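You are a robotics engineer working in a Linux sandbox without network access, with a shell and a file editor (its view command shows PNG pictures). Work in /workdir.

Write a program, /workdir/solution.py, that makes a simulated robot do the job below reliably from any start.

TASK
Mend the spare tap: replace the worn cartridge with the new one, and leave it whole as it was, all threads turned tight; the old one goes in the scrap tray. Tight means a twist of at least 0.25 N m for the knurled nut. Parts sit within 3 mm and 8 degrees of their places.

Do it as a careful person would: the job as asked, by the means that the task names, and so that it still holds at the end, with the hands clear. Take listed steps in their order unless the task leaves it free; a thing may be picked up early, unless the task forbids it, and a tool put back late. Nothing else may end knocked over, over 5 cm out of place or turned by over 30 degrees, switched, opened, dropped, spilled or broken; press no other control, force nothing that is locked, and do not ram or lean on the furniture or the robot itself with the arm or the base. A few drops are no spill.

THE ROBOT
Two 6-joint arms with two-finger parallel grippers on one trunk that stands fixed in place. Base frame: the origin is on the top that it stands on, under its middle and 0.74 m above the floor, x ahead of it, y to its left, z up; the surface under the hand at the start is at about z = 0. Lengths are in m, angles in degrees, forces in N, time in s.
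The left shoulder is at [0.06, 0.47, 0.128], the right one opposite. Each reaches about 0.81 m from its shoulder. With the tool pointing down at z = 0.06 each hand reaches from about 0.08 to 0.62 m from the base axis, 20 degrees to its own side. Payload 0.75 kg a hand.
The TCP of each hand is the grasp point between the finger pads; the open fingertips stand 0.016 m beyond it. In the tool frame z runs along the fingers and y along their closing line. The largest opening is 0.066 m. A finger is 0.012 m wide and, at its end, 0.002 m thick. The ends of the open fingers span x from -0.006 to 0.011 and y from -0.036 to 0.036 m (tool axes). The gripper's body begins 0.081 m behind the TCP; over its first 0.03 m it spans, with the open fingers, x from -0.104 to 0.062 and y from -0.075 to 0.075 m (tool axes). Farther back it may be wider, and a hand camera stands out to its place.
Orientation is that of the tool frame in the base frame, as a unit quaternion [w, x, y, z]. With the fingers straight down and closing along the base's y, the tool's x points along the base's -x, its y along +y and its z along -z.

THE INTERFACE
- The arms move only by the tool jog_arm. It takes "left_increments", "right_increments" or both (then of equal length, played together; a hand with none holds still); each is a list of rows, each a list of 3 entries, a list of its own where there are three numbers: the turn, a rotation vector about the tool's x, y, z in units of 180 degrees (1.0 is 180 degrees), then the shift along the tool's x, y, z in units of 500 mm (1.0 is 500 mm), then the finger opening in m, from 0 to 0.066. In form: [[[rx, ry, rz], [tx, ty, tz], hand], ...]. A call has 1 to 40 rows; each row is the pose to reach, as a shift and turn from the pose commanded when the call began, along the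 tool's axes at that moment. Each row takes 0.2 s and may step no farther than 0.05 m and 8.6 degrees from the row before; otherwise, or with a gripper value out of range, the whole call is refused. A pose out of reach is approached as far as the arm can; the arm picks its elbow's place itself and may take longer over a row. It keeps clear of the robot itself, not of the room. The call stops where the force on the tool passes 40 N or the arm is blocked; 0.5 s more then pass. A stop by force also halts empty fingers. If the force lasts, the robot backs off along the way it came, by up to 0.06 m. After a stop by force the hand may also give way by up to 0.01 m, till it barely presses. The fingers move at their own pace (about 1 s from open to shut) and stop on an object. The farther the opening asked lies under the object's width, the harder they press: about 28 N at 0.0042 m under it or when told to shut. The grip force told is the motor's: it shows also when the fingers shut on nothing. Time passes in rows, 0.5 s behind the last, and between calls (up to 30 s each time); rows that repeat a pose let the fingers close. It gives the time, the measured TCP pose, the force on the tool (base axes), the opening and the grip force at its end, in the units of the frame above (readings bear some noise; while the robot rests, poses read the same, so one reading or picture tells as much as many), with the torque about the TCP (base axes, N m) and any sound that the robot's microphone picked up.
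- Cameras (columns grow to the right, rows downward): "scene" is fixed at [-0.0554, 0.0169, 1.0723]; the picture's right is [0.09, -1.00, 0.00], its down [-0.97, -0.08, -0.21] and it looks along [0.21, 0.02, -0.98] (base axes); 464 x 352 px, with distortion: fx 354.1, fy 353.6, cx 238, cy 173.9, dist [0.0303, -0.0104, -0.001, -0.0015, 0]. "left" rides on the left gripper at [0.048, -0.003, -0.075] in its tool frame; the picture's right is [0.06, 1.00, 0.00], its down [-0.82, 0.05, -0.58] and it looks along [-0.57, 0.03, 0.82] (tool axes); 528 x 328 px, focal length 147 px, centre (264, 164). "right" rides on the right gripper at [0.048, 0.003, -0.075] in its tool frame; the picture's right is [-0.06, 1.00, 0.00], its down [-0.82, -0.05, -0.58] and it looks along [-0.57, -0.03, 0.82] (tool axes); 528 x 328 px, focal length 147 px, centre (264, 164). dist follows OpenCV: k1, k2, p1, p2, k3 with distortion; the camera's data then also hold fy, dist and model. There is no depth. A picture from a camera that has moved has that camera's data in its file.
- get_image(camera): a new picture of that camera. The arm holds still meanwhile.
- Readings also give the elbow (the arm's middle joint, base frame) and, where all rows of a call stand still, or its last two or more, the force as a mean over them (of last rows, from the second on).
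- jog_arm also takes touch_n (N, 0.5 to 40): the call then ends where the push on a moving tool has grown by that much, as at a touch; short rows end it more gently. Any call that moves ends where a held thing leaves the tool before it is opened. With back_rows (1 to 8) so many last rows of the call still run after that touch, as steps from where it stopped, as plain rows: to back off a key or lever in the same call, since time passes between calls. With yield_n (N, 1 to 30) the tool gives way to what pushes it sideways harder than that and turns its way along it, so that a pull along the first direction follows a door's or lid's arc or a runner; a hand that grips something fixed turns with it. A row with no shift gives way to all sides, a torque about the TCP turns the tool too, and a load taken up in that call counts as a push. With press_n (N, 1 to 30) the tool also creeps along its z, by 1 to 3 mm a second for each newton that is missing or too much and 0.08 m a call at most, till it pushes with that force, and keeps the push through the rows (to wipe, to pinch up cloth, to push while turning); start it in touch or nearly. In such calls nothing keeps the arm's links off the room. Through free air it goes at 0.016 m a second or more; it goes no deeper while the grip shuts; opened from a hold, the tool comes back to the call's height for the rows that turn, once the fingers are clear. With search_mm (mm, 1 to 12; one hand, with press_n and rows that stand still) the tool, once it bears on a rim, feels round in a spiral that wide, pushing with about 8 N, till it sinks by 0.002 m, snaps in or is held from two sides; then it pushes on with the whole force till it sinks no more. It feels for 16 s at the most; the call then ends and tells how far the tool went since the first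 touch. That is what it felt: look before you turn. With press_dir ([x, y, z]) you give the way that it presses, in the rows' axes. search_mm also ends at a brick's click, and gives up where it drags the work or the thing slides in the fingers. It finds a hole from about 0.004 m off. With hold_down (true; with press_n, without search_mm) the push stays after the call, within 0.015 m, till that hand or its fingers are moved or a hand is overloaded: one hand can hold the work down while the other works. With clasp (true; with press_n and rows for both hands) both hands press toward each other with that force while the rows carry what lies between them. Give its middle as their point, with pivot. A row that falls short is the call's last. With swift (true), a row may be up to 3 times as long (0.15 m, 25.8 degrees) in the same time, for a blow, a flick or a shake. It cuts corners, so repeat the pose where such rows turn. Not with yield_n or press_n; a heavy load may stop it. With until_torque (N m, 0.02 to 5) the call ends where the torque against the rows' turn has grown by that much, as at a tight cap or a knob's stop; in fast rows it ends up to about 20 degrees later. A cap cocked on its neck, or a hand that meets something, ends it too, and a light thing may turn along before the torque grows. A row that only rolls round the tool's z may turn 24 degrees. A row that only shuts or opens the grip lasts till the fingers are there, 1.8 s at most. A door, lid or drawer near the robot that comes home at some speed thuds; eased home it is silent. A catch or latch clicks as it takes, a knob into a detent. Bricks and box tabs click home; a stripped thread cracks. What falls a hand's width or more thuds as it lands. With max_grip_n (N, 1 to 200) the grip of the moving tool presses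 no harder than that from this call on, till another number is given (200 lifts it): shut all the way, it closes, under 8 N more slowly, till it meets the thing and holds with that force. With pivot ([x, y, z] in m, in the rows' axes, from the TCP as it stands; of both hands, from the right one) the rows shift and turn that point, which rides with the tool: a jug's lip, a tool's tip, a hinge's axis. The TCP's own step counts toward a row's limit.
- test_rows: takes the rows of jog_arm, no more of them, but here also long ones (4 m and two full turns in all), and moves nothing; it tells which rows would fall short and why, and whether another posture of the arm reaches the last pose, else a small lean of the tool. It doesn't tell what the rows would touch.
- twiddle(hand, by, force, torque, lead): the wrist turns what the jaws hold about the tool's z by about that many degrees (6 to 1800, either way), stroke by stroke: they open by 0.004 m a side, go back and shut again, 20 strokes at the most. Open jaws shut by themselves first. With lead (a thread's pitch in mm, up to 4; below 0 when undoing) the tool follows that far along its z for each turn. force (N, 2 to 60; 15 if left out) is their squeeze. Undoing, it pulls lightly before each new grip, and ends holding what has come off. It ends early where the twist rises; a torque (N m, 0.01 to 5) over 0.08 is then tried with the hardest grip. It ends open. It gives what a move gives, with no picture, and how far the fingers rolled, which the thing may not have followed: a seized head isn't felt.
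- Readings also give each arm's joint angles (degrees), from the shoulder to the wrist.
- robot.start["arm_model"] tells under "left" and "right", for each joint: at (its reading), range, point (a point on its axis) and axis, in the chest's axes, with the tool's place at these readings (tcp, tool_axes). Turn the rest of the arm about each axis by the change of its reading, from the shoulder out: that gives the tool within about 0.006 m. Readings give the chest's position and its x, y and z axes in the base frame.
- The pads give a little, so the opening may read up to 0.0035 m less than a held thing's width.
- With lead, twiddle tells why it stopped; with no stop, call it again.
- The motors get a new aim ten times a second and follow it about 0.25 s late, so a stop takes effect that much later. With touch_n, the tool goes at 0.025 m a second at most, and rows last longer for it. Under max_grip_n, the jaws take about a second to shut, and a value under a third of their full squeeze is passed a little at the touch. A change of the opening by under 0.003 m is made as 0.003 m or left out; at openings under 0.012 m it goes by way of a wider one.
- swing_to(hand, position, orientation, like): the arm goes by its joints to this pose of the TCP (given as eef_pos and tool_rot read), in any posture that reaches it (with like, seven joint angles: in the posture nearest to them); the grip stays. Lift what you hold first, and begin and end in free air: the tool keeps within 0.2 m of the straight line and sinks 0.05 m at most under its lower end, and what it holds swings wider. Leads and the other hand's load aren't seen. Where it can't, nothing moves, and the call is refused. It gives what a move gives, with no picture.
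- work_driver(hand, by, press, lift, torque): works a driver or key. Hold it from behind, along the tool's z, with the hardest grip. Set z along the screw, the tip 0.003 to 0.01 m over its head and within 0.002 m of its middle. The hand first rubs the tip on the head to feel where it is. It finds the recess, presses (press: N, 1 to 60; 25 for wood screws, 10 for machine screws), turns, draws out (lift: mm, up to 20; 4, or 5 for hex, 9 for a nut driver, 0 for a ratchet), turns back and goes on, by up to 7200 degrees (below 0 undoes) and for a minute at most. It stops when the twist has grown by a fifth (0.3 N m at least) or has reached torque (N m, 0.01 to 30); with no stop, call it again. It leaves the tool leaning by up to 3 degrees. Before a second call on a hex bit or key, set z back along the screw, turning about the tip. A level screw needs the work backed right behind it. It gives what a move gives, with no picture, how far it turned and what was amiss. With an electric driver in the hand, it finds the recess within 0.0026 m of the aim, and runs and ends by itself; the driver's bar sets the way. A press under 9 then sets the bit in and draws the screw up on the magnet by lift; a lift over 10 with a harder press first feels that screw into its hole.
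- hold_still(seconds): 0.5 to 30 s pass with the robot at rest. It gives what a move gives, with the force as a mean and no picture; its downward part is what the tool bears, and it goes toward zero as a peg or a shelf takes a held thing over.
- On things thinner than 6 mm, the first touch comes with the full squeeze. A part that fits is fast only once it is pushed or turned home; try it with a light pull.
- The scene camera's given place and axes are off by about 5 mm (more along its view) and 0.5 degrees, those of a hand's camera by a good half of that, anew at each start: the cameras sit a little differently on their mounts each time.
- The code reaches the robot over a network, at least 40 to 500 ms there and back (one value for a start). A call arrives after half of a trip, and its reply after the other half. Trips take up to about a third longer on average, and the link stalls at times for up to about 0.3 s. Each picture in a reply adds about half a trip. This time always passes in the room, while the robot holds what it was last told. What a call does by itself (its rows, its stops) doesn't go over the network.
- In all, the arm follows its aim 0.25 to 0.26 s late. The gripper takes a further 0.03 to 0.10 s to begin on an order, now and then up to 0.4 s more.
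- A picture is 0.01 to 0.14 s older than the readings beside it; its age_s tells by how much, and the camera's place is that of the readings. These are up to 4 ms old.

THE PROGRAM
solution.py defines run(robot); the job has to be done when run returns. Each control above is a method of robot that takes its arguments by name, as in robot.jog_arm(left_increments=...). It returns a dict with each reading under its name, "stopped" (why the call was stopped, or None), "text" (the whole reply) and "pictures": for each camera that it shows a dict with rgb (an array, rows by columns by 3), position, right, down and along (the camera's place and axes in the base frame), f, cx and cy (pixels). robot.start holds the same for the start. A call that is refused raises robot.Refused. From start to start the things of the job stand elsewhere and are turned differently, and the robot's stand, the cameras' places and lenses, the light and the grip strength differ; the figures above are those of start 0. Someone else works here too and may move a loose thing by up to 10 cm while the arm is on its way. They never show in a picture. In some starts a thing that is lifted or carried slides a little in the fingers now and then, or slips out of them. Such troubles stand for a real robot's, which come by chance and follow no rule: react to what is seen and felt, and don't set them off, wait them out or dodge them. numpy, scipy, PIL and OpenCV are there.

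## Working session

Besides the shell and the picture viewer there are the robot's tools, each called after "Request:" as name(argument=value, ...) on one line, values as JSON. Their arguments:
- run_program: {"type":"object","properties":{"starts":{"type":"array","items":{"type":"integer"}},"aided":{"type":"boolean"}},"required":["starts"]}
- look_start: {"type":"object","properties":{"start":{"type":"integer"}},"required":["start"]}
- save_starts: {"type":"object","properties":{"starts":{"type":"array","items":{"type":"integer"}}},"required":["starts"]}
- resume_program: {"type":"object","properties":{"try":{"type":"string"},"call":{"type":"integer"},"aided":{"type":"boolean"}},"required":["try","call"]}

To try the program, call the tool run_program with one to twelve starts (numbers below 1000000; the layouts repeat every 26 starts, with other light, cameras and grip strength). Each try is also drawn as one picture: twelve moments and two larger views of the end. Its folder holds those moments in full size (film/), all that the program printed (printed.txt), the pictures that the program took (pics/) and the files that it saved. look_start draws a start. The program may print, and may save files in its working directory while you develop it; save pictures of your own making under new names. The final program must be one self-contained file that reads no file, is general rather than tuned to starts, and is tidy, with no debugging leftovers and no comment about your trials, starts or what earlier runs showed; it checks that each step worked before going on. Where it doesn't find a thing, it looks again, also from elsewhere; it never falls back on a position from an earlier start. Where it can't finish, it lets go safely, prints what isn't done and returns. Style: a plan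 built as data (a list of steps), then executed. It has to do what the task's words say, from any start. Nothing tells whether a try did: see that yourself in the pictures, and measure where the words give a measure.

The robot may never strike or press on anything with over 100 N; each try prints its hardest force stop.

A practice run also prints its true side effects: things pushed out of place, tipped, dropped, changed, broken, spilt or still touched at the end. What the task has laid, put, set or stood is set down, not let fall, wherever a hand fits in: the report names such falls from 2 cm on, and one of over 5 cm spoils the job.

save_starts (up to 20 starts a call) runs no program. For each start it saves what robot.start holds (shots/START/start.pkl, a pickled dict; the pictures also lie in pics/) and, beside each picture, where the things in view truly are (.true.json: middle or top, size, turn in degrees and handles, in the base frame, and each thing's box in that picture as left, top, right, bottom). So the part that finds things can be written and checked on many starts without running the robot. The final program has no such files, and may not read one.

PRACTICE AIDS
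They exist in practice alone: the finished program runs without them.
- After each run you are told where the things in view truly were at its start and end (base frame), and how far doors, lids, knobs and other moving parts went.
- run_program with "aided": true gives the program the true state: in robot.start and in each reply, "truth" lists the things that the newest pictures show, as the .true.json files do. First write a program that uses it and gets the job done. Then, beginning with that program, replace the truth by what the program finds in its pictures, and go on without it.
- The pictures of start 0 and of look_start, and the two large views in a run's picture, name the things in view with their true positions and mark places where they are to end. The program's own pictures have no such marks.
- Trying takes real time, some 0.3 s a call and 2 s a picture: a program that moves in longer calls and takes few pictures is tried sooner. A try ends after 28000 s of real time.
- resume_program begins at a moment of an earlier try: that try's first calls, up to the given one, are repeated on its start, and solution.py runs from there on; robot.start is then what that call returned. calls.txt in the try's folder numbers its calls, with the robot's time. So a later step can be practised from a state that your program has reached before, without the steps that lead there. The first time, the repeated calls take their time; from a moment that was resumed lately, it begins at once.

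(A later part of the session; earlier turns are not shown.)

View /workdir/tmp/a.png

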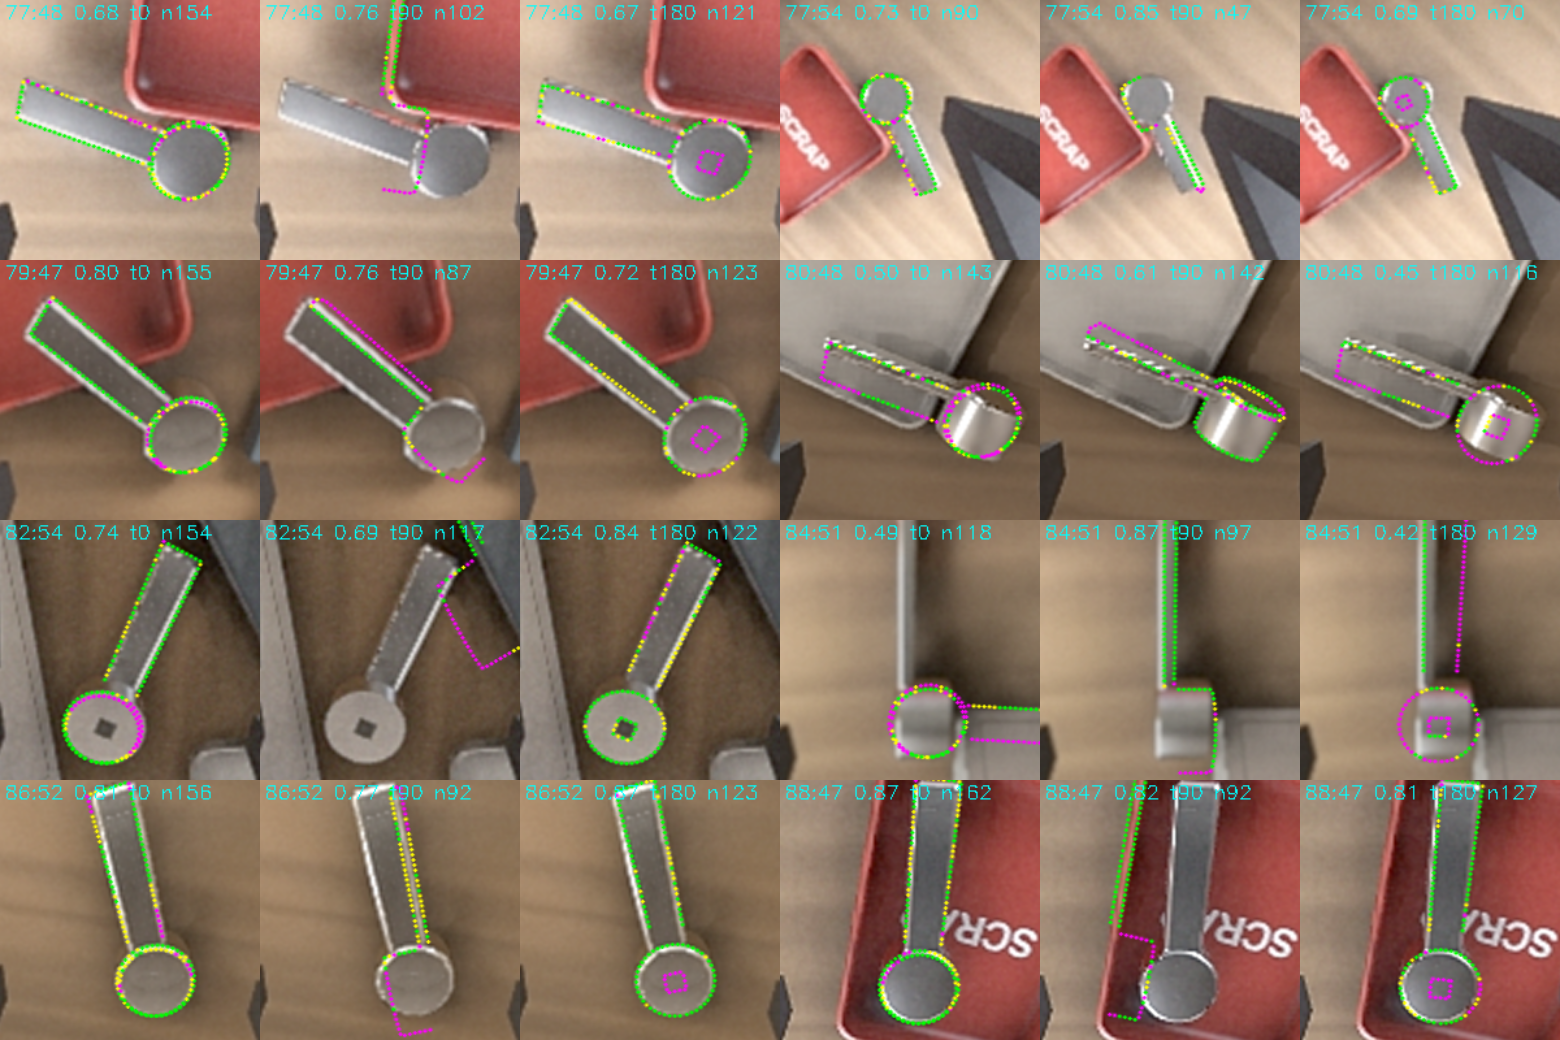

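```bash
cd /workdir; wc -l src/*.py; cat src/a_head.py src/b_models.py
```

```text
  107 src/a_head.py
  146 src/b_models.py
  338 src/c_vision.py
  205 src/d_arm.py
  590 src/e_job.py
 1386 total
"""Mends the spare tap: takes it apart, scraps the worn cartridge, fits the new one, rebuilds it.

Lengths are in m and angles in degrees. Poses are 4 x 4 matrices in the base frame. Each thing
is located by fitting a model of its edges to a picture from the hand that works on it.
"""
import copy
import math
from collections import namedtuple

import cv2
import numpy as np
from scipy.spatial.transform import Rotation


class Trouble(Exception):
    """A step did not work."""


class Slip(Trouble):
    """A part has left the fingers, at about this place."""

    def __init__(self, part, place):
        super().__init__(f'the {part.name} has left the fingers')
        self.part, self.place = part, place


# ---------------------------------------------------------------- poses

UP = np.array([0., 0., 1.])


def unit(vector):
    return vector / max(np.linalg.norm(vector), 1e-9)


def pose(rotation=None, position=(0, 0, 0)):
    matrix = np.eye(4)
    matrix[:3, :3] = np.eye(3) if rotation is None else rotation
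    matrix[:3, 3] = position
    return matrix


def shift(x=0., y=0., z=0.):
    return pose(None, (x, y, z))


def turn(vector, about=(0, 0, 0)):
    """The turn by a rotation vector (degrees) about a point."""
    rotation = Rotation.from_rotvec(np.radians(vector)).as_matrix()
    return pose(rotation, np.asarray(about) - rotation @ about)


def inverse(matrix):
    return pose(matrix[:3, :3].T, -matrix[:3, :3].T @ matrix[:3, 3])


def carried(matrix, points):
    return np.asarray(points) @ matrix[:3, :3].T + matrix[:3, 3]


def turn_of(matrix):
    return np.degrees(Rotation.from_matrix(matrix[:3, :3]).as_rotvec())


def between(first, last, share):
    way, roll = (last - first)[:3, 3], turn_of(last @ inverse(first))
    return shift(*way * share) @ turn(roll * share, first[:3, 3]) @ first


def yaw_of(matrix):
    return math.degrees(math.atan2(matrix[1, 0] - matrix[0, 1], matrix[0, 0] + matrix[1, 1]))


def tilt_of(matrix):
    return math.degrees(math.atan2(math.hypot(*matrix[:2, 2]), matrix[2, 2]))


def lean_of(matrix):
    """The rotation vector that would stand a pose upright."""
    return unit(np.cross(matrix[:3, 2], UP)) * tilt_of(matrix)


def standing(position, yaw=0.):
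    return shift(*position) @ turn(UP * yaw)


def raised(place, height):
    return shift(z=height - place[2, 3]) @ place


def pointing_down(yaw=0., pitch=0.):
    """The tool's turn: fingers down, hand camera behind, fingers swung ahead by pitch."""
    return turn(UP * yaw) @ turn([0, 180 - pitch, 0])


def apart(first, second):
    """The level distance of two poses."""
    return np.linalg.norm((first - second)[:2, 3])


def bearing(start, end):
    return math.degrees(math.atan2(end[1] - start[1], end[0] - start[0]))


def wrapped(angle):
    return (angle + 180) % 360 - 180

# ---------------------------------------------------------------- models
# A thing's frame lies under its axis, at its foot; spout, lever and rib point along -x.
# A contrast weighs the picture's planes, inside less outside; its last entry tells if the sign counts.
# An edge without a line is its solid's outline. Its sight bounds the sine of the elevation it is seen from.

ANY, BLUE, GREY, PAPER = (3, 3, 3, 5, 0), (5, 0, 0, 0, 1), (3, 0, 0, -4, 1), (4, 0, 0, 2, 1)
RED, GOLD, HOLE, DARK = (0, 5, -3, 0, 1), (0, 0, 5, 0, 1), (-3, 0, 0, 4, 1), (0, 0, 0, -5, 1)
ABOVE, BELOW, BENEATH, BESIDE = (.15, 1), (-1, -.15), (-1, -.9), (-.6, .6)

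Edge = namedtuple('Edge', 'contrast line sight', defaults=(None, (-1, 1)))
Solid = namedtuple('Solid', 'name corners edges', defaults=((),))
Part = namedtuple('Part', 'name solids rests seat height grip width entry slack keyed', defaults=(False,))


def circle(radius, height):
    angles = np.linspace(0, 2 * np.pi, 49)
    return np.column_stack([radius * np.cos(angles), radius * np.sin(angles), np.full(49, height)])


def rim(contrast, radius, height, sight=ABOVE):
    return Edge(contrast, circle(radius, height), sight)


def cylinder(radius, foot, top):
    return np.vstack([circle(radius, foot), circle(radius, top)])


def box(xs, ys, zs):
    return np.array([[x, y, z] for x in xs for y in ys for z in zs], float)


def corners_of(solids):
    return np.vstack([solid.corners for solid in solids])


def placed(place, solids):
    return [Solid(name, carried(place, corners),
                  [edge if edge.line is None else edge._replace(line=carried(place, edge.line)) for edge in edges])
            for name, corners, edges in solids]


def only(solids, *names):
    """The solids of other names keep no edges: they merely hide what lies behind them."""
    return [solid if solid.name in names else Solid(solid.name, solid.corners) for solid in solids]


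PAD = np.array([.0025, 0, .009])  # the point of the tool that is to lie on a gripped part's axis
TIPS = .017


def fingers(opening):
    """The two fingers, in the tool frame."""
    edge = np.array([[.015, .0177, -.02], [.0076, .0021, .016], [.0076, .0003, .016],
                     [-.002, .0003, .016], [-.0162, .004, -.025]]) + [0, opening / 2, 0]
    root = box((-.023, .02), (opening / 2 + .008, opening / 2 + .03), (-.045,))
    return [Solid('finger', np.vstack([edge, root]) * [1, side, 1], [Edge(GREY, edge * [1, side, 1])])
            for side in (-1, 1)]


def blades(opening):
    """Points that outline the fingers, in the tool frame."""
    return np.vstack([box((-.004, .009), np.outer([-1, 1], [opening / 2, opening / 2 + flare]).flat, (z,))
                      for z, flare in ((.016, .002), (-.002, .01), (-.02, .018), (-.045, .03))])


HAND = np.vstack([box(np.linspace(-.104, .07, 8), np.linspace(-.075, .075, 7), (-.078, -.11)),
                  cylinder(.055, -.15, -.19)[::4]])  # points that outline the gripper's body and the wrist


def cartridge(foot=0., tint=ANY):
    """As much of a cartridge as stands above foot."""
    pieces = [(.034, 'cartridge', cylinder(.015, foot, .034), tint),
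              (.034, 'rib', box((-.017, -.015), (-.002, .002), (max(foot, .012), .034)), RED),
              (.054, 'cartridge', cylinder(.0095, max(foot, .034), .054), ANY),
              (.074, 'cartridge', box((-.0047, .0047), (-.0047, .0047), (max(foot, .054), .074)), ANY)]
    return [Solid(name, corners, [Edge(contrast)]) for top, name, corners, contrast in pieces if top > foot]


STANDING, LYING, PROPPED, INVERTED = (turn((0, tilt, 0)) for tilt in (0, 90, 135, 180))
SIDEWAYS = [turn((0, -8, 0)) @ turn((tilt, 0, 0)) for tilt in (90, -90)]
SOCKET = box((-.0047, .0047), (-.0047, .0047), [0])[[0, 1, 3, 2, 0]]

# rests: how it can lie on the table; seat: the height of its foot on the tap; grip: where the fingers take it,
# over its foot; entry: how far over its seat it meets the narrowest fit; slack: how far over it it counts as home.
WORN = Part('worn cartridge', cartridge(), [STANDING, LYING], .107, .074, .046, .018, .026, .007)
NEW = Part('new cartridge', cartridge(0, BLUE), [STANDING, LYING], .107, .074, .065, .009, .026, .007, True)
WASHER = Part('thrust washer', [Solid('washer', cylinder(.0165, 0, .004), [Edge(GREY), rim(HOLE, .0105, .004)])],
              [STANDING], .141, .004, .0035, .032, .02, .005)
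NUT = Part('knurled nut',
           [Solid('nut', cylinder(.0227, 0, .025), [Edge(GOLD), rim(ANY, .0105, .025), rim(ANY, .0198, 0, BELOW),
                                                    rim(ANY, .0105, .023, BENEATH)])],
           [STANDING, LYING, INVERTED], .123, .025, .010, .046, .022, .003)
LOOSE_NUT = NUT._replace(seat=.1285, entry=.0165)
RING = Part('limiter ring', [Solid('ring', cylinder(.0144, 0, .008), [Edge(RED), rim(ANY, .0102, .008)])],
            [STANDING, LYING], .148, .008, .008, .028, .013, .004)
DOME = Part('dome cover',
            [Solid('dome', np.vstack([cylinder(.026, 0, .042), circle(.0213, .047)]),
                   [Edge(ANY), rim(ANY, .026, .042), rim(ANY, .0213, .047), rim(ANY, .011, .047),
                    rim(ANY, .026, 0, BELOW), rim(ANY, .0238, 0, BELOW), rim(ANY, .011, .045, BENEATH)])],
            [STANDING, LYING, PROPPED, INVERTED], .115, .047, .021, .053, .033, .006)
HANDLE = Part('mixer handle',
              [Solid('handle', cylinder(.019, 0, .022),
                     [Edge(ANY, None, BESIDE), rim(ANY, .019, 0, BELOW), Edge(DARK, SOCKET, BELOW)]),
               Solid('handle', box((-.08, -.018), (-.008, .008), (.017, .0205)), [Edge(ANY)]),
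               Solid('handle', cylinder(.019, .018, .024), [rim(ANY, .0187, .0222), rim(ANY, .0174, .024)])],
              [STANDING, INVERTED, *SIDEWAYS], .166, .024, .0095, .038, .0155, .003, True)
STACK = [WASHER, NUT, RING, DOME, HANDLE]
PARTS = {part.name: part for part in [WORN, NEW] + STACK}
DROOP = turn([0, -3, 0])
PITCH = .0015

BODY = [Solid('plate', box((-.06, .06), (-.075, .075), (0, .0195)), [Edge(BLUE)]),
        Solid('body', cylinder(.0312, .0195, .024), [Edge(ANY)]),
        Solid('spout', box((-.119, -.02), (-.013, .013), (.06, .09))),
        Solid('body', cylinder(.026, .09, .115), [rim(ANY, .026, .115)])]
NECK = Solid('body', cylinder(.0195, .115, .133), [Edge(GOLD), rim(ANY, .0163, .133)])

# The leaflet's frame lies in the middle of its foot line.
CARD = np.array([[.09, -.21, .13], [0, -.21, .003], [0, .21, .003], [.09, .21, .13]])
LEAFLET = [Solid('leaflet', CARD, [Edge(PAPER, CARD)])]
LEAFLET_BULK = [Solid('leaflet', box((x, x + .02), (-.21, .21), (0, 1.43 * x + .02))) for x in np.arange(0, .19, .02)]


def laid(part, turned, spot):
    """The part turned so, with its middle over a spot and its lowest point as high as that spot."""
    x, y, _ = carried(turned, UP * part.height / 2)
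    return shift(*spot - np.array([x, y, carried(turned, corners_of(part.solids))[:, 2].min()])) @ turned


def tap_model(mounted):
    """What shows of the tap with these parts on it, from the bottom up."""
    def seated(part, solids=None):
        return placed(shift(z=part.seat), solids or part.solids)

    if not mounted:
        return BODY + [NECK]
    if DOME in mounted:
        top = seated(HANDLE, placed(DROOP, HANDLE.solids)) if HANDLE in mounted else seated(NEW, cartridge(.054))
        return BODY[:3] + seated(DOME) + top
    solids = BODY + (seated(mounted[2]) if mounted[2:] else
                     [NECK._replace(edges=NECK.edges[:1])] + seated(NEW, cartridge(.026)[:2]))
    top = mounted[-1]
    if top in (WASHER, RING):
        solids = solids + seated(top)
    return solids + seated(NEW, cartridge(top.seat + top.height - NEW.seat if mounted[1:] else .034))
```

```bash
cd /workdir; cat src/c_vision.py
```

```text
# ---------------------------------------------------------------- pictures

Fit = namedtuple('Fit', 'support pose')
CELL = .003
TABLE = np.stack(np.meshgrid(np.arange(-.03, .55, CELL), np.arange(-.6, .6, CELL), [0], indexing='ij'), -1)[:, :, 0]
MIDDLE = (TABLE[..., 0] > 0) & (TABLE[..., 0] < .4) & (abs(TABLE[..., 1]) < .45)


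def best(fits):
    return max(fits, key=lambda fit: fit.support)


def alike(difference):
    """Whether two colours differ by no more than grain and shade do."""
    return ((difference > [-.13, -.07, -.047]) & (difference < [.12, .09, .06])).all(-1)


def cells_of(points):
    return np.rint((points - TABLE[0, 0])[:, :2] / CELL).astype(np.int32)


class View:
    """A picture as planes of coolness, redness, yellowness and light, and its camera's pose."""

    def __init__(self, picture):
        red, green, blue = cv2.split(cv2.GaussianBlur(picture['rgb'].astype(np.float32), (0, 0), .6))
        self.planes = np.dstack([(blue - red) / (blue + red + 12), (red - green) / (red + green + 12),
                                 (green - blue) / (green + blue + 12), np.sqrt((red + green + blue) / 765)])
        axes = np.column_stack([picture['right'], picture['down'], picture['along']])
        self.camera = pose(Rotation.from_matrix(axes).as_matrix(), picture['position'])
        self.focal = picture['f']
        self.middle = np.array([picture['cx'], picture['cy']]) - .5
        self.hidden = np.zeros(red.shape, np.uint8)

    def project(self, place, points):
        """Pixels and depths of points that are given in the frame place."""
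        local = carried(inverse(self.camera) @ place, points)
        depth = np.maximum(local[..., 2:], .004)
        return self.focal * local[..., :2] / depth + self.middle, depth

    def sample(self, pixels):
        flat = pixels.reshape(-1, pixels.shape[-2], 2).astype(np.float32)
        values = cv2.remap(self.planes, flat[..., 0], flat[..., 1], cv2.INTER_LINEAR, borderMode=cv2.BORDER_REPLICATE)
        return values.reshape(pixels.shape[:-1] + (4,))

    def visible(self, pixels, hidden):
        height, width = hidden.shape
        shown = (pixels > 2).all(-1) & (pixels < [width - 3, height - 3]).all(-1)
        column, row = np.rint(pixels[shown]).astype(int).T
        shown[shown] = hidden[row, column] == 0
        return shown

    def hide(self, place, solids, hidden=None):
        """Leaves what lies behind these solids out of the fits to come."""
        hidden = self.hidden if hidden is None else hidden
        for solid in solids:
            hull = cv2.convexHull(np.rint(self.project(place, solid.corners)[0]).astype(np.int32))
            cv2.fillConvexPoly(hidden, hull, 1)
            cv2.polylines(hidden, [hull], True, 1, 2)

    def edges(self, place, solids, gap=2.):
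        """Points on the model's visible edges: position, pixel, outward normal and contrast."""
        hidden = self.hidden.copy()
        found = [(np.zeros((0, 3)), np.zeros((0, 2)), np.zeros((0, 2)), np.zeros((0, 5)))]
        eye = carried(inverse(place), self.camera[:3, 3])
        for solid in solids[::-1 if eye[2] > 0 else 1]:
            elevation = unit(eye - solid.corners.mean(0))[2]
            for contrast, line, (low, high) in solid.edges:
                if not low <= elevation <= high:
                    continue
                if line is None:
                    hull = cv2.convexHull(self.project(place, solid.corners)[0].astype(np.float32), returnPoints=False)
                    line = solid.corners[np.r_[hull[:, 0], hull[0]]]
                start, depth = self.project(place, line)
                run = np.diff(start, axis=0)
                length = np.linalg.norm(run, axis=1) + 1e-9
                passed = np.r_[0, np.cumsum(length)]
                along = np.arange(gap / 2, min(passed[-1], 4000), gap)
                side = np.searchsorted(passed, along) - 1
                share = ((along - passed[side]) / length[side])[:, None]
                pixels = start[side] + run[side] * share
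                share = share * depth[side] / (share * depth[side] + (1 - share) * depth[side + 1])
                points = line[side] * (1 - share) + line[side + 1] * share
                sense = np.sign(cv2.contourArea(start.astype(np.float32), oriented=True))
                normals = run[side][:, ::-1] * [sense, -sense] / length[side, None]
                shown = self.visible(pixels, hidden)
                found.append((points[shown], pixels[shown], normals[shown], np.tile(contrast, (shown.sum(), 1))))
            self.hide(place, [solid], hidden)
        return [np.concatenate(column) for column in zip(*found)]

    def strength(self, pixels, normals, contrast):
        """How much the picture looks like the wanted edge at these pixels."""
        step = (self.sample(pixels - .8 * normals) - self.sample(pixels + .8 * normals)) * contrast[..., :4]
        return np.where(contrast[..., 4], step.sum(-1), np.linalg.norm(step, axis=-1))

    def nearest_edge(self, pixels, normals, contrast, reach):
        """The distance along each normal to the likeliest edge, and that edge's weight."""
        steps = np.arange(-reach - .5, reach + .51, .25)
        values = self.strength(pixels[:, None] + normals[:, None] * steps[:, None], normals[:, None], contrast[:, None])
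        middle = values[:, 2:-2]
        peaks = (middle >= values[:, 1:-3]) & (middle > values[:, 3:-1]) & (middle > 0)
        best = np.argmax(peaks * middle * np.exp(-.5 * (steps[2:-2] / reach) ** 2), 1)
        rows = np.arange(len(best))
        before, top, behind = (values[rows, best + k] for k in (0, 2, 4))
        finer = np.clip(.25 * (before - behind) / np.minimum(before - 2 * top + behind, -1e-6), -.3, .3)
        return steps[best + 2] + finer, peaks[rows, best] * np.clip(top / .4, 0, 1) ** 2

    def slide(self, place, solids, reach):
        """Slides the model level by up to reach: its best score and pose."""
        points, _, normals, contrast = self.edges(place, solids, 3.)
        if len(points) < 12:
            return Fit(0., place)
        few = slice(None, None, 1 + len(points) // 120)
        points, normals, contrast = carried(place, points[few]), normals[few], contrast[few]
        stride = self.project(np.eye(4), points)[1].mean() / self.focal
        span = np.arange(-round(reach / stride), round(reach / stride) + 1) * stride
        moves = np.stack(np.meshgrid(span, span, [0]), -1).reshape(-1, 1, 3)
        pixels = self.project(np.eye(4), points + moves)[0]
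        values = np.clip(self.strength(pixels, normals, contrast) / .6, -.3, 1)
        scores = np.where(self.visible(pixels, self.hidden), values, .2).mean(1)
        return Fit(scores.max(), shift(*moves[np.argmax(scores), 0]) @ place)

    def fit(self, place, solids, spread, pivot, expected=None, reaches=(3, 2, 1.5, 1.5)):
        """Fits a pose to the edges; spread is how far it may shift and turn (about pivot) from expected."""
        def moved(change):
            return shift(*change[:3]) @ turn(change[3:], pivot) @ expected

        expected = place if expected is None else expected
        spread = np.asarray(spread, float)
        offset = place @ inverse(expected)
        change = np.r_[carried(offset, pivot) - pivot, turn_of(offset)]
        for reach in reaches:
            points, pixels, normals, contrast = self.edges(moved(change), solids)
            if len(points) < 12:
                return Fit(0., expected)
            misses, weights = self.nearest_edge(pixels, normals, contrast, reach)
            slopes = np.column_stack([((self.project(moved(change + nudge), points)[0] - pixels) * normals).sum(1)
                                      for nudge in np.diag(spread) / 1000]) * 1000
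            step = np.zeros(6)
            for softness in (1., .6, .4, .3, .3):
                trust = weights / (1 + ((misses - slopes @ step) / (reach * softness)) ** 2)
                step = np.linalg.solve(slopes.T @ (slopes * trust[:, None]) + np.eye(6),
                                       slopes.T @ (trust * misses) - change / spread)
            change = change + step * spread
        agreeing = np.sqrt(weights) * (abs(misses - slopes @ step) < .8)
        return Fit(agreeing.mean(), moved(change))

    def tints(self, points):
        """The colours that show at those of the points which are in sight."""
        pixels = self.project(np.eye(4), points)[0]
        return self.sample(pixels)[self.visible(pixels, self.hidden), :3]

    def from_above(self, height):
        """The picture laid on a level plane over the table, each plane less the wood's; and where it shows."""
        pixels, depth = self.project(shift(z=height), TABLE)
        shown = self.visible(pixels, self.hidden) & (depth[..., 0] > .02)
        planes = self.sample(pixels)
        warm = shown & (planes[..., 0] < -.1) & (planes[..., 1] < .25)
        if not warm.any():
            raise Trouble('the table does not show')
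        return planes - np.median(planes[warm], 0), shown

    def patch(self, tint, size, height, yaws):
        """The rectangle on the table that stands out most by its tint: its score and pose."""
        planes, shown = self.from_above(height)
        colour = np.clip(planes @ tint[:4] + tint[4], 0, 1) * shown
        fits = []
        for yaw in yaws:
            means = []
            for kernel in footprint(size, yaw), footprint(np.add(size, .04), yaw) - footprint(size, yaw):
                seen = cv2.filter2D(shown.astype(float), -1, kernel, borderType=cv2.BORDER_CONSTANT)
                means.append(cv2.filter2D(colour, -1, kernel, borderType=cv2.BORDER_CONSTANT)
                             / np.maximum(seen, .9 * kernel.sum()))
            scores = (means[0] - means[1]) * MIDDLE
            fits.append(Fit(scores.max(), standing(TABLE[np.unravel_index(np.argmax(scores), scores.shape)], yaw)))
        return best(fits)


class Table:
    """Where the wood is bare, and where something grey and large may stand up from it."""

    def __init__(self):
        self.bare, self.grey = np.zeros((2,) + TABLE.shape[:2], bool)

    def note(self, view):
        planes, shown = view.from_above(0)
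        tints = cv2.GaussianBlur(planes, (0, 0), 1.5)[..., :3]
        coolness, _, _, light = np.moveaxis(view.sample(view.project(np.eye(4), TABLE)[0]), -1, 0)
        sunlit = (light > .9) & (coolness < -.04)
        self.bare |= shown & (alike(tints) | sunlit)
        self.grey |= shown & (tints[..., 1] < .03) & (tints[..., 2] < -.047)

    def block(self, place):
        """Takes a place out of use."""
        self.bare &= np.linalg.norm((TABLE - place[:3, 3])[..., :2], axis=-1) > .025

    def tall(self, tap):
        """Where something large stands behind the tap."""
        behind = self.grey & ~self.bare & (TABLE[..., 0] > tap[0, 3] + .08)
        return cv2.morphologyEx(behind.astype(np.uint8), cv2.MORPH_OPEN, np.ones((12, 12)))

    def room(self, part, tap, things, margin):
        """Where the part could stand with room for the fingers and the gripper's body."""
        free = self.bare.astype(np.uint8)
        for place, solids in things:
            for solid in placed(place, solids):
                cv2.fillConvexPoly(free, cv2.convexHull(cells_of(solid.corners)[:, ::-1].copy()), 0)
        ahead, aside = (np.add([.016, .027], max(part.width, .03) / 2 + margin) / CELL).astype(int)
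        behind = int((.095 + margin) / CELL) if part is HANDLE else ahead
        free = cv2.erode(free, np.ones((behind + ahead, 2 * aside)), anchor=(aside, behind))
        offset = TABLE - tap[:3, 3]
        shadowed = cv2.dilate(self.tall(tap), np.ones((17, 63)), anchor=(31, 0))
        return (free > shadowed) & (np.linalg.norm(offset, axis=-1) > .135) & (offset[..., 0] > -.03)

    def spot(self, arm, part, tap, things):
        """The place to park a part, on the arm's side of the tap and near to it; None if there is none."""
        out = np.linalg.norm((TABLE - arm.shoulder)[..., :2], axis=-1)
        aside = TABLE[..., 1] * arm.outward
        handy = (out > .25) & (out < .5) & (TABLE[..., 0] < .46) & (aside < .43) & (aside > tap[1, 3] * arm.outward)
        for margin in .008, .003, -.003:
            spots = TABLE[handy & self.room(part, tap, things, margin)]
            if len(spots):
                return shift(*spots[np.argmin(np.linalg.norm(spots - tap[:3, 3], axis=1))])
        return None


def footprint(size, yaw=0.):
    """A turned rectangle as a mask with the table's grid."""
    span = np.arange(-44, 45) * CELL
    local = carried(turn(-UP * yaw), np.stack(np.meshgrid(span, span, [0], indexing='ij'), -1)[:, :, 0])
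    return (abs(local[..., :2]) <= np.divide(size, 2)).all(-1).astype(float)


def fit_tap(view, guess, mounted, reach, yaws=(0,), rise=.004):
    """Fits the tap: first its plate, then its top, whose offset from the plate tells its lean."""
    model = tap_model(mounted)
    plate, top = only(model, 'plate'), only(model[:3]) + model[3:]
    place = best(view.slide(guess @ turn(UP * yaw), plate, reach) for yaw in yaws).pose
    place = view.fit(place, plate, [.01, .01, rise / 4, .3, .3, 5], place[:3, 3], reaches=(4, 3, 2)).pose
    fits = []
    for start in place, shift(z=-rise) @ place, shift(z=rise) @ place:
        aside = (view.slide(start, top, min(reach, .016)).pose - start)[:3, 3]
        leaning = turn(np.degrees(np.cross(UP, aside) / .14), start[:3, 3]) @ start
        fits.append(view.fit(leaning, model, [.01, .01, rise / 4, 4, 4, 4], carried(place, UP * .14)))
    return best(fits)


def along_sight(view, place, rise):
    """The pose that is higher by rise and shows at the same place of the picture."""
    sight = view.camera[:3, 3] - place[:3, 3]
    return shift(*sight * rise / sight[2]) @ place


def fit_near(view, guesses, part, reach, spread):
    """Slides a part's model from each guess, and fits those that come out best."""
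    starts = sorted((view.slide(guess, part.solids, reach) for guess in guesses), key=lambda fit: -fit.support)
    spread = [*spread, 4 if part.keyed else .01]
    return best(view.fit(place, part.solids, spread, carried(place, UP * part.height / 2), reaches=(2, 1.5, 1.5))
                for _, place in starts[:4])


def fit_loose(view, guess, part, reach, yaws=(0,)):
    """Fits a part that stands free, some millimetres higher or lower than guessed."""
    guesses = [along_sight(view, guess, rise) @ turn(UP * yaw) for rise in (-.006, -.003, 0, .003, .006) for yaw in yaws]
    return fit_near(view, guesses, part, reach, [.003, .003, .002, 1.5, 1.5])


def fit_resting(view, spots, part, reach):
    """Fits a part that has come to rest, any way up, within reach of one of these spots."""
    solids = [solid for solid in part.solids if solid.name != 'rib']
    fits = []
    for rest in part.rests:
        symmetric = abs(rest[2, 2]) > .99 and part is not HANDLE
        yaws = range(0, 360, 360 if symmetric else 6 if part is HANDLE else 12)
        starts = [view.slide(laid(part, turn(UP * yaw) @ rest, spot), solids, reach) for spot in spots for yaw in yaws]
        for _, start in sorted(starts, key=lambda fit: -fit.support)[:4]:
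            for rise in -.005, 0, .005:
                place = along_sight(view, start, rise)
                fits.append(view.fit(place, solids, [.003, .003, .002, 3, 3, .01 if symmetric else 6],
                                     carried(place, UP * part.height / 2), reaches=(3, 2, 1.5, 1.5)))
    return fits


def fit_hanging(view, seat, part):
    """Fits a part that has fallen on to the tap."""
    tilts = [(0, 0, 0), (12, 0, 0), (-12, 0, 0), (0, 12, 0), (0, -12, 0)]
    guesses = [seat @ shift(z=rise) @ turn(tilt) for rise in np.arange(0, part.entry + .006, .004) for tilt in tilts]
    return fit_near(view, guesses, part, .004, [.003, .003, .002, 4, 4])


def fit_held(view, tool, hold, part, fresh):
    """Fits the pose of a part in the fingers, which centre it along their closing line.

    A fresh hold may be off across the fingers; later the part can only have slid down or swung.
    """
    def fitted(changes, spread):
        starts = sorted((view.slide(change @ hold, part.solids, 0) for change in changes), key=lambda fit: -fit.support)
        return best(view.fit(place, part.solids, spread + [4 if part.keyed else .01], PAD, reaches=(2, 1.5, 1.5))
                    for _, place in starts[:4])

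    view = copy.copy(view)
    view.camera = inverse(tool) @ view.camera
    if fresh:
        depths = np.arange(-.006, .0061, .002) if part is NEW else [0]
        return fitted([shift(x, 0, z) for x in np.arange(-.005, .0051, .001) for z in depths],
                      [.001, .0003, .001 if part is NEW else .0002, .3, 2 if part is NEW else .3])
    firm = fitted([np.eye(4)], [.0005, .0003, .0002, .3, .3])
    overlap = TIPS - carried(hold, UP * part.height)[2]
    moved = fitted([shift(*-slid * tool[2, :3]) @ turn((0, swing, 0), PAD)
                    for slid in np.arange(0, min(overlap, .025), .0015) for swing in range(-16, 17, 4)],
                   [.0003, .0003, .001, .3, 1.5])
    return moved if moved.support > firm.support + .12 else firm


def likely_places(view, centre, part, floor):
    """Where round centre a part may stand, the likeliest first; floor gives the height of the ground."""
    span = np.arange(-.15, .151, .05)
    tiles = [shift(x, y) @ centre for x in span for y in span]
    yaws = range(0, 360, 15) if part is HANDLE else (0,)
    starts = [best(view.slide(standing([*tile[:2, 3], height], yaw), part.solids, .027) for yaw in yaws)
              for tile in tiles for height in floor(tile, .03)]
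    fits = [fit_near(view, [place], part, .003, [.003, .003, .0003, 1, 1])
            for _, place in sorted(starts, key=lambda fit: -fit.support)[:10]]
    return sorted(fits, key=lambda fit: -fit.support)


def rib_of(view, place):
    """How red the rib of a cartridge at place shows, and the cartridge's pose by it."""
    rib = np.array([[-.0165, y, z] for y in (-.001, .001) for z in np.arange(.016, .033, .002)])
    facing = bearing(view.camera[:3, 3], place[:3, 3])
    poses = [standing(place[:3, 3], facing + yaw) for yaw in range(-70, 71)]
    red = view.sample(np.array([view.project(option, rib)[0] for option in poses]))[..., 1].mean(1)
    red = red - np.median(red)
    weights = np.clip(red - red.max() / 2, 0, None)
    return Fit(red.max(), poses[round(np.average(np.arange(len(poses)), weights=weights + 1e-9))])
```

```bash
cd /workdir; cat src/d_arm.py
```

```text
# ---------------------------------------------------------------- arms

OPEN = .066
TOUCH = 5.5  # N: more than the joints' friction shows
TUG = 11.
CRUISE = .24
ELBOW_ROOM = .1  # how far the elbow may swing out behind the shoulder


class Arm:
    """One arm with its hand and camera.

    The hand truly leans against what the motors read, and the camera sits a little off its given
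    place. Both are measured in pictures, and pose is the reading with that lean put right.
    """

    def __init__(self, robot, side):
        start = robot.start
        self.robot, self.side = robot, side
        self.outward = 1 if side == 'left' else -1
        model = start['arm_model'][side]
        self.shoulder = np.add(start['chest position'], model['point'][1])
        joints = [model['point'][k] for k in (1, 3, 5)] + [model['tcp']]
        self.lengths = np.linalg.norm(np.diff(joints, axis=0), axis=1)
        self.lean, self.leaning = np.eye(3), True
        self.opening = OPEN
        self.part = self.hold = self.level = None
        self.note(start)
        view = View(start['pictures'][side])
        view.camera = self.given_mount = inverse(self.reading) @ view.camera
        model = fingers(self.width)
        found = view.fit(view.slide(np.eye(4), model, .007).pose, model, [.0025] * 3 + [.3] * 3,
                         view.camera[:3, 3], np.eye(4), (5, 3, 2, 1.5))
        self.mount = inverse(found.pose) @ self.given_mount

    def note(self, reply):
        w, x, y, z = reply[f'{self.side}_tool_rot']
        self.reading = pose(Rotation.from_quat([x, y, z, w]).as_matrix(), reply[f'{self.side}_eef_pos'])
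        self.width = reply[f'{self.side}_width']
        self.force = np.array(reply[f'{self.side}_force'])
        self.twist = reply[f'{self.side}_ft_torque'][2]
        self.reply = reply

    @property
    def pose(self):
        return pose(self.lean @ self.reading[:3, :3], self.reading[:3, 3])

    @property
    def height(self):
        return self.reading[2, 3]

    def look(self):
        view = View(self.robot.get_image(camera=self.side)['pictures'][self.side])
        self.reading = view.camera @ inverse(self.given_mount)
        view.camera = self.pose @ self.mount
        view.hide(self.pose, fingers(self.width))
        return view

    def rows(self, changes):
        return {f'{self.side}_increments': [[(turn_of(change) / 180).tolist(), (change[:3, 3] * 2).tolist(), self.opening]
                                            for change in changes]}

    def changes(self, targets):
        return [inverse(self.reading) @ pose(self.lean.T @ target[:3, :3], target[:3, 3]) for target in targets]

    def play(self, changes, **options):
        """Runs rows, given as changes of the tool frame; tells whether they were stopped."""
        self.note(self.robot.jog_arm(**self.rows(changes), **options))
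        stopped = self.reply['stopped'] or ''
        if self.part and self.reply[f'{self.side}_grip_force'] < 5:
            self.note(self.robot.hold_still(seconds=1))
        if self.part and (self.width < self.part.width - .005 or 'left the tool' in stopped):
            slip, self.part = Slip(self.part, self.pose @ self.hold), None
            self.grip(OPEN)
            raise slip
        return bool(stopped)

    def joints(self, place):
        """Where the elbow and the wrist are with the tool at place."""
        upper, fore, hand = self.lengths
        way = carried(place, -UP * hand) - self.shoulder
        span = np.linalg.norm(way)
        along = min((span ** 2 + upper ** 2 - fore ** 2) / (2 * span), upper)
        elbow = way * along / span + unit(UP - way * way[2] / span ** 2) * math.sqrt(upper ** 2 - along ** 2)
        return self.shoulder + elbow, self.shoulder + way

    def shortfall(self, place):
        """The level direction in which a pose has to give if it stretches or folds the arm too far; else None."""
        elbow, wrist = self.joints(place)
        out = unit((wrist - self.shoulder) * [1, 1, 0])
        if np.linalg.norm(wrist - self.shoulder) > sum(self.lengths[:2]) - .012:
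            return -out
        if (self.shoulder - elbow) @ out > ELBOW_ROOM or unit(wrist - elbow) @ place[:3, 2] < -.5:
            return out
        return None

    def within(self, place):
        """The nearest pose to place that neither stretches nor folds the arm too far."""
        for _ in range(100):
            if (way := self.shortfall(place)) is None:
                break
            place = shift(*way * .005) @ place
        return place

    def hinge(self, place):
        """The axis round which the wrist is bent; its length is the sine of the bend."""
        elbow, wrist = self.joints(place)
        return np.cross(unit(wrist - elbow), place[:3, 2])

    def rolled(self, place):
        return math.degrees(math.atan2(*self.hinge(place) @ place[:3, :2]))

    def reaches(self, place):
        """Whether a pose leaves all joints clear of their ends, and the wrist bent the usual way."""
        across = unit(np.cross(UP, self.joints(place)[1] - self.shoulder))
        return self.shortfall(place) is None and self.hinge(place) @ across > .2 and abs(self.rolled(place)) < 165

    def above(self, place):
        return self.within(raised(place, max(CRUISE, place[2, 3])))

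    def move(self, *waypoints, pace=.03, **options):
        """Goes straight from waypoint to waypoint, by at most pace a row."""
        targets = [self.pose]
        for waypoint in waypoints:
            start = targets[-1]
            change = inverse(start) @ waypoint
            count = math.ceil(max(np.linalg.norm(change[:3, 3]) / pace, np.linalg.norm(turn_of(change)) / 8, 1))
            targets += [between(start, waypoint, (row + 1) / count) for row in range(count)]
        changes = [np.eye(4)] + self.changes(targets[1:])
        return any(self.play([inverse(changes[first]) @ change for change in changes[first + 1:first + 41]], **options)
                   for first in range(0, len(changes) - 1, 40))

    def travel(self, target):
        """Goes over everything on the table and comes down to target; the joints' slack is then taken up."""
        first, last = self.above(self.pose), self.above(shift(z=.012) @ target)
        middle = between(first, last, .5) @ turn(UP * 180 * (abs(self.rolled(first) - self.rolled(last)) > 180))
        way = [first, self.within(middle), last]
        if apart(self.pose, target) < .04 and np.linalg.norm(turn_of(target @ inverse(self.pose))) < 30:
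            way = [shift(z=max(self.height - target[2, 3], .012)) @ target]
        if self.move(*way) or self.move(target):
            raise Trouble(f'the {self.side} arm was stopped on its way')

    def grip(self, opening):
        self.opening = opening
        self.play([np.eye(4)])

    def lower(self, target, feel=0., play=.05):
        """Sinks to target, or by up to feel beyond it; tells whether something held the tool up.

        The last stretch is steered from the wrist, whose joints have the least slack, by at most play.
        """
        steered = np.zeros(3)
        while (left := self.height - target[2, 3] + feel) > .001:
            now = self.pose
            miss, roll = (target - now)[:3, 3] * [.7, .7, 0], turn_of(target @ inverse(now)) * .7
            miss = np.clip(steered + miss, -play, play) - steered
            steered += miss
            if left > .02 + feel and play > .01:
                aim = shift(*miss - UP * min((left - feel) / 3, .012)) @ turn(roll, now[:3, 3]) @ now
            else:
                swing = np.degrees(np.cross(now[:3, 2], miss) / self.lengths[2])
                aim = (shift(z=-np.clip(left / 2, .0015, .003)) @ turn(swing, carried(now, -UP * self.lengths[2]))
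                       @ turn(UP * roll[2] * (play > .01), now[:3, 3]) @ now)
            if self.move(aim) or self.force[2] > TOUCH:
                return True
        return False

    def rise(self, height, clear=.02):
        """Goes straight up to a height, steering till it has risen by clear; tells whether it came free."""
        start = self.pose
        for _ in range(8):
            if self.height < start[2, 3] + clear:
                self.move(shift(*(start - self.pose)[:2, 3] * .7, .007) @ self.pose)
                if self.force[2] < -TUG:
                    return False
        return not self.move(raised(start, height), pace=.012)

    def ease(self):
        """Takes the push off the tool."""
        for _ in range(8):
            if self.force[2] > TOUCH:
                self.move(shift(z=np.clip(self.force[2] / 6000, .0015, .004)) @ self.pose)

    def press(self, force, **options):
        """Pushes straight down."""
        self.play([np.eye(4)] * 3, press_n=force, press_dir=(-self.pose[2, :3]).tolist(), **options)

    def roll(self, degrees, advance=0., pace=8., **options):
        """Rolls the tool about its own axis, and shifts it along that axis."""
        count = max(math.ceil(abs(degrees) / pace), 1)
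        return self.play([shift(z=advance * share) @ turn(UP * degrees * share)
                          for share in np.arange(1, count + 1) / count], **options)

    def wind(self, angle):
        """Rolls the wrist to this angle from the middle of its range."""
        self.roll(angle - self.rolled(self.reading), pace=23.)

    def straighten(self, place):
        """Takes the hand's lean from a thing that must stand upright; gives that thing's pose put right."""
        correction = turn(lean_of(place), self.reading[:3, 3])
        self.lean = correction[:3, :3] @ self.lean
        self.leaning = np.linalg.norm(lean_of(place)) > 1.5
        return correction @ place
```

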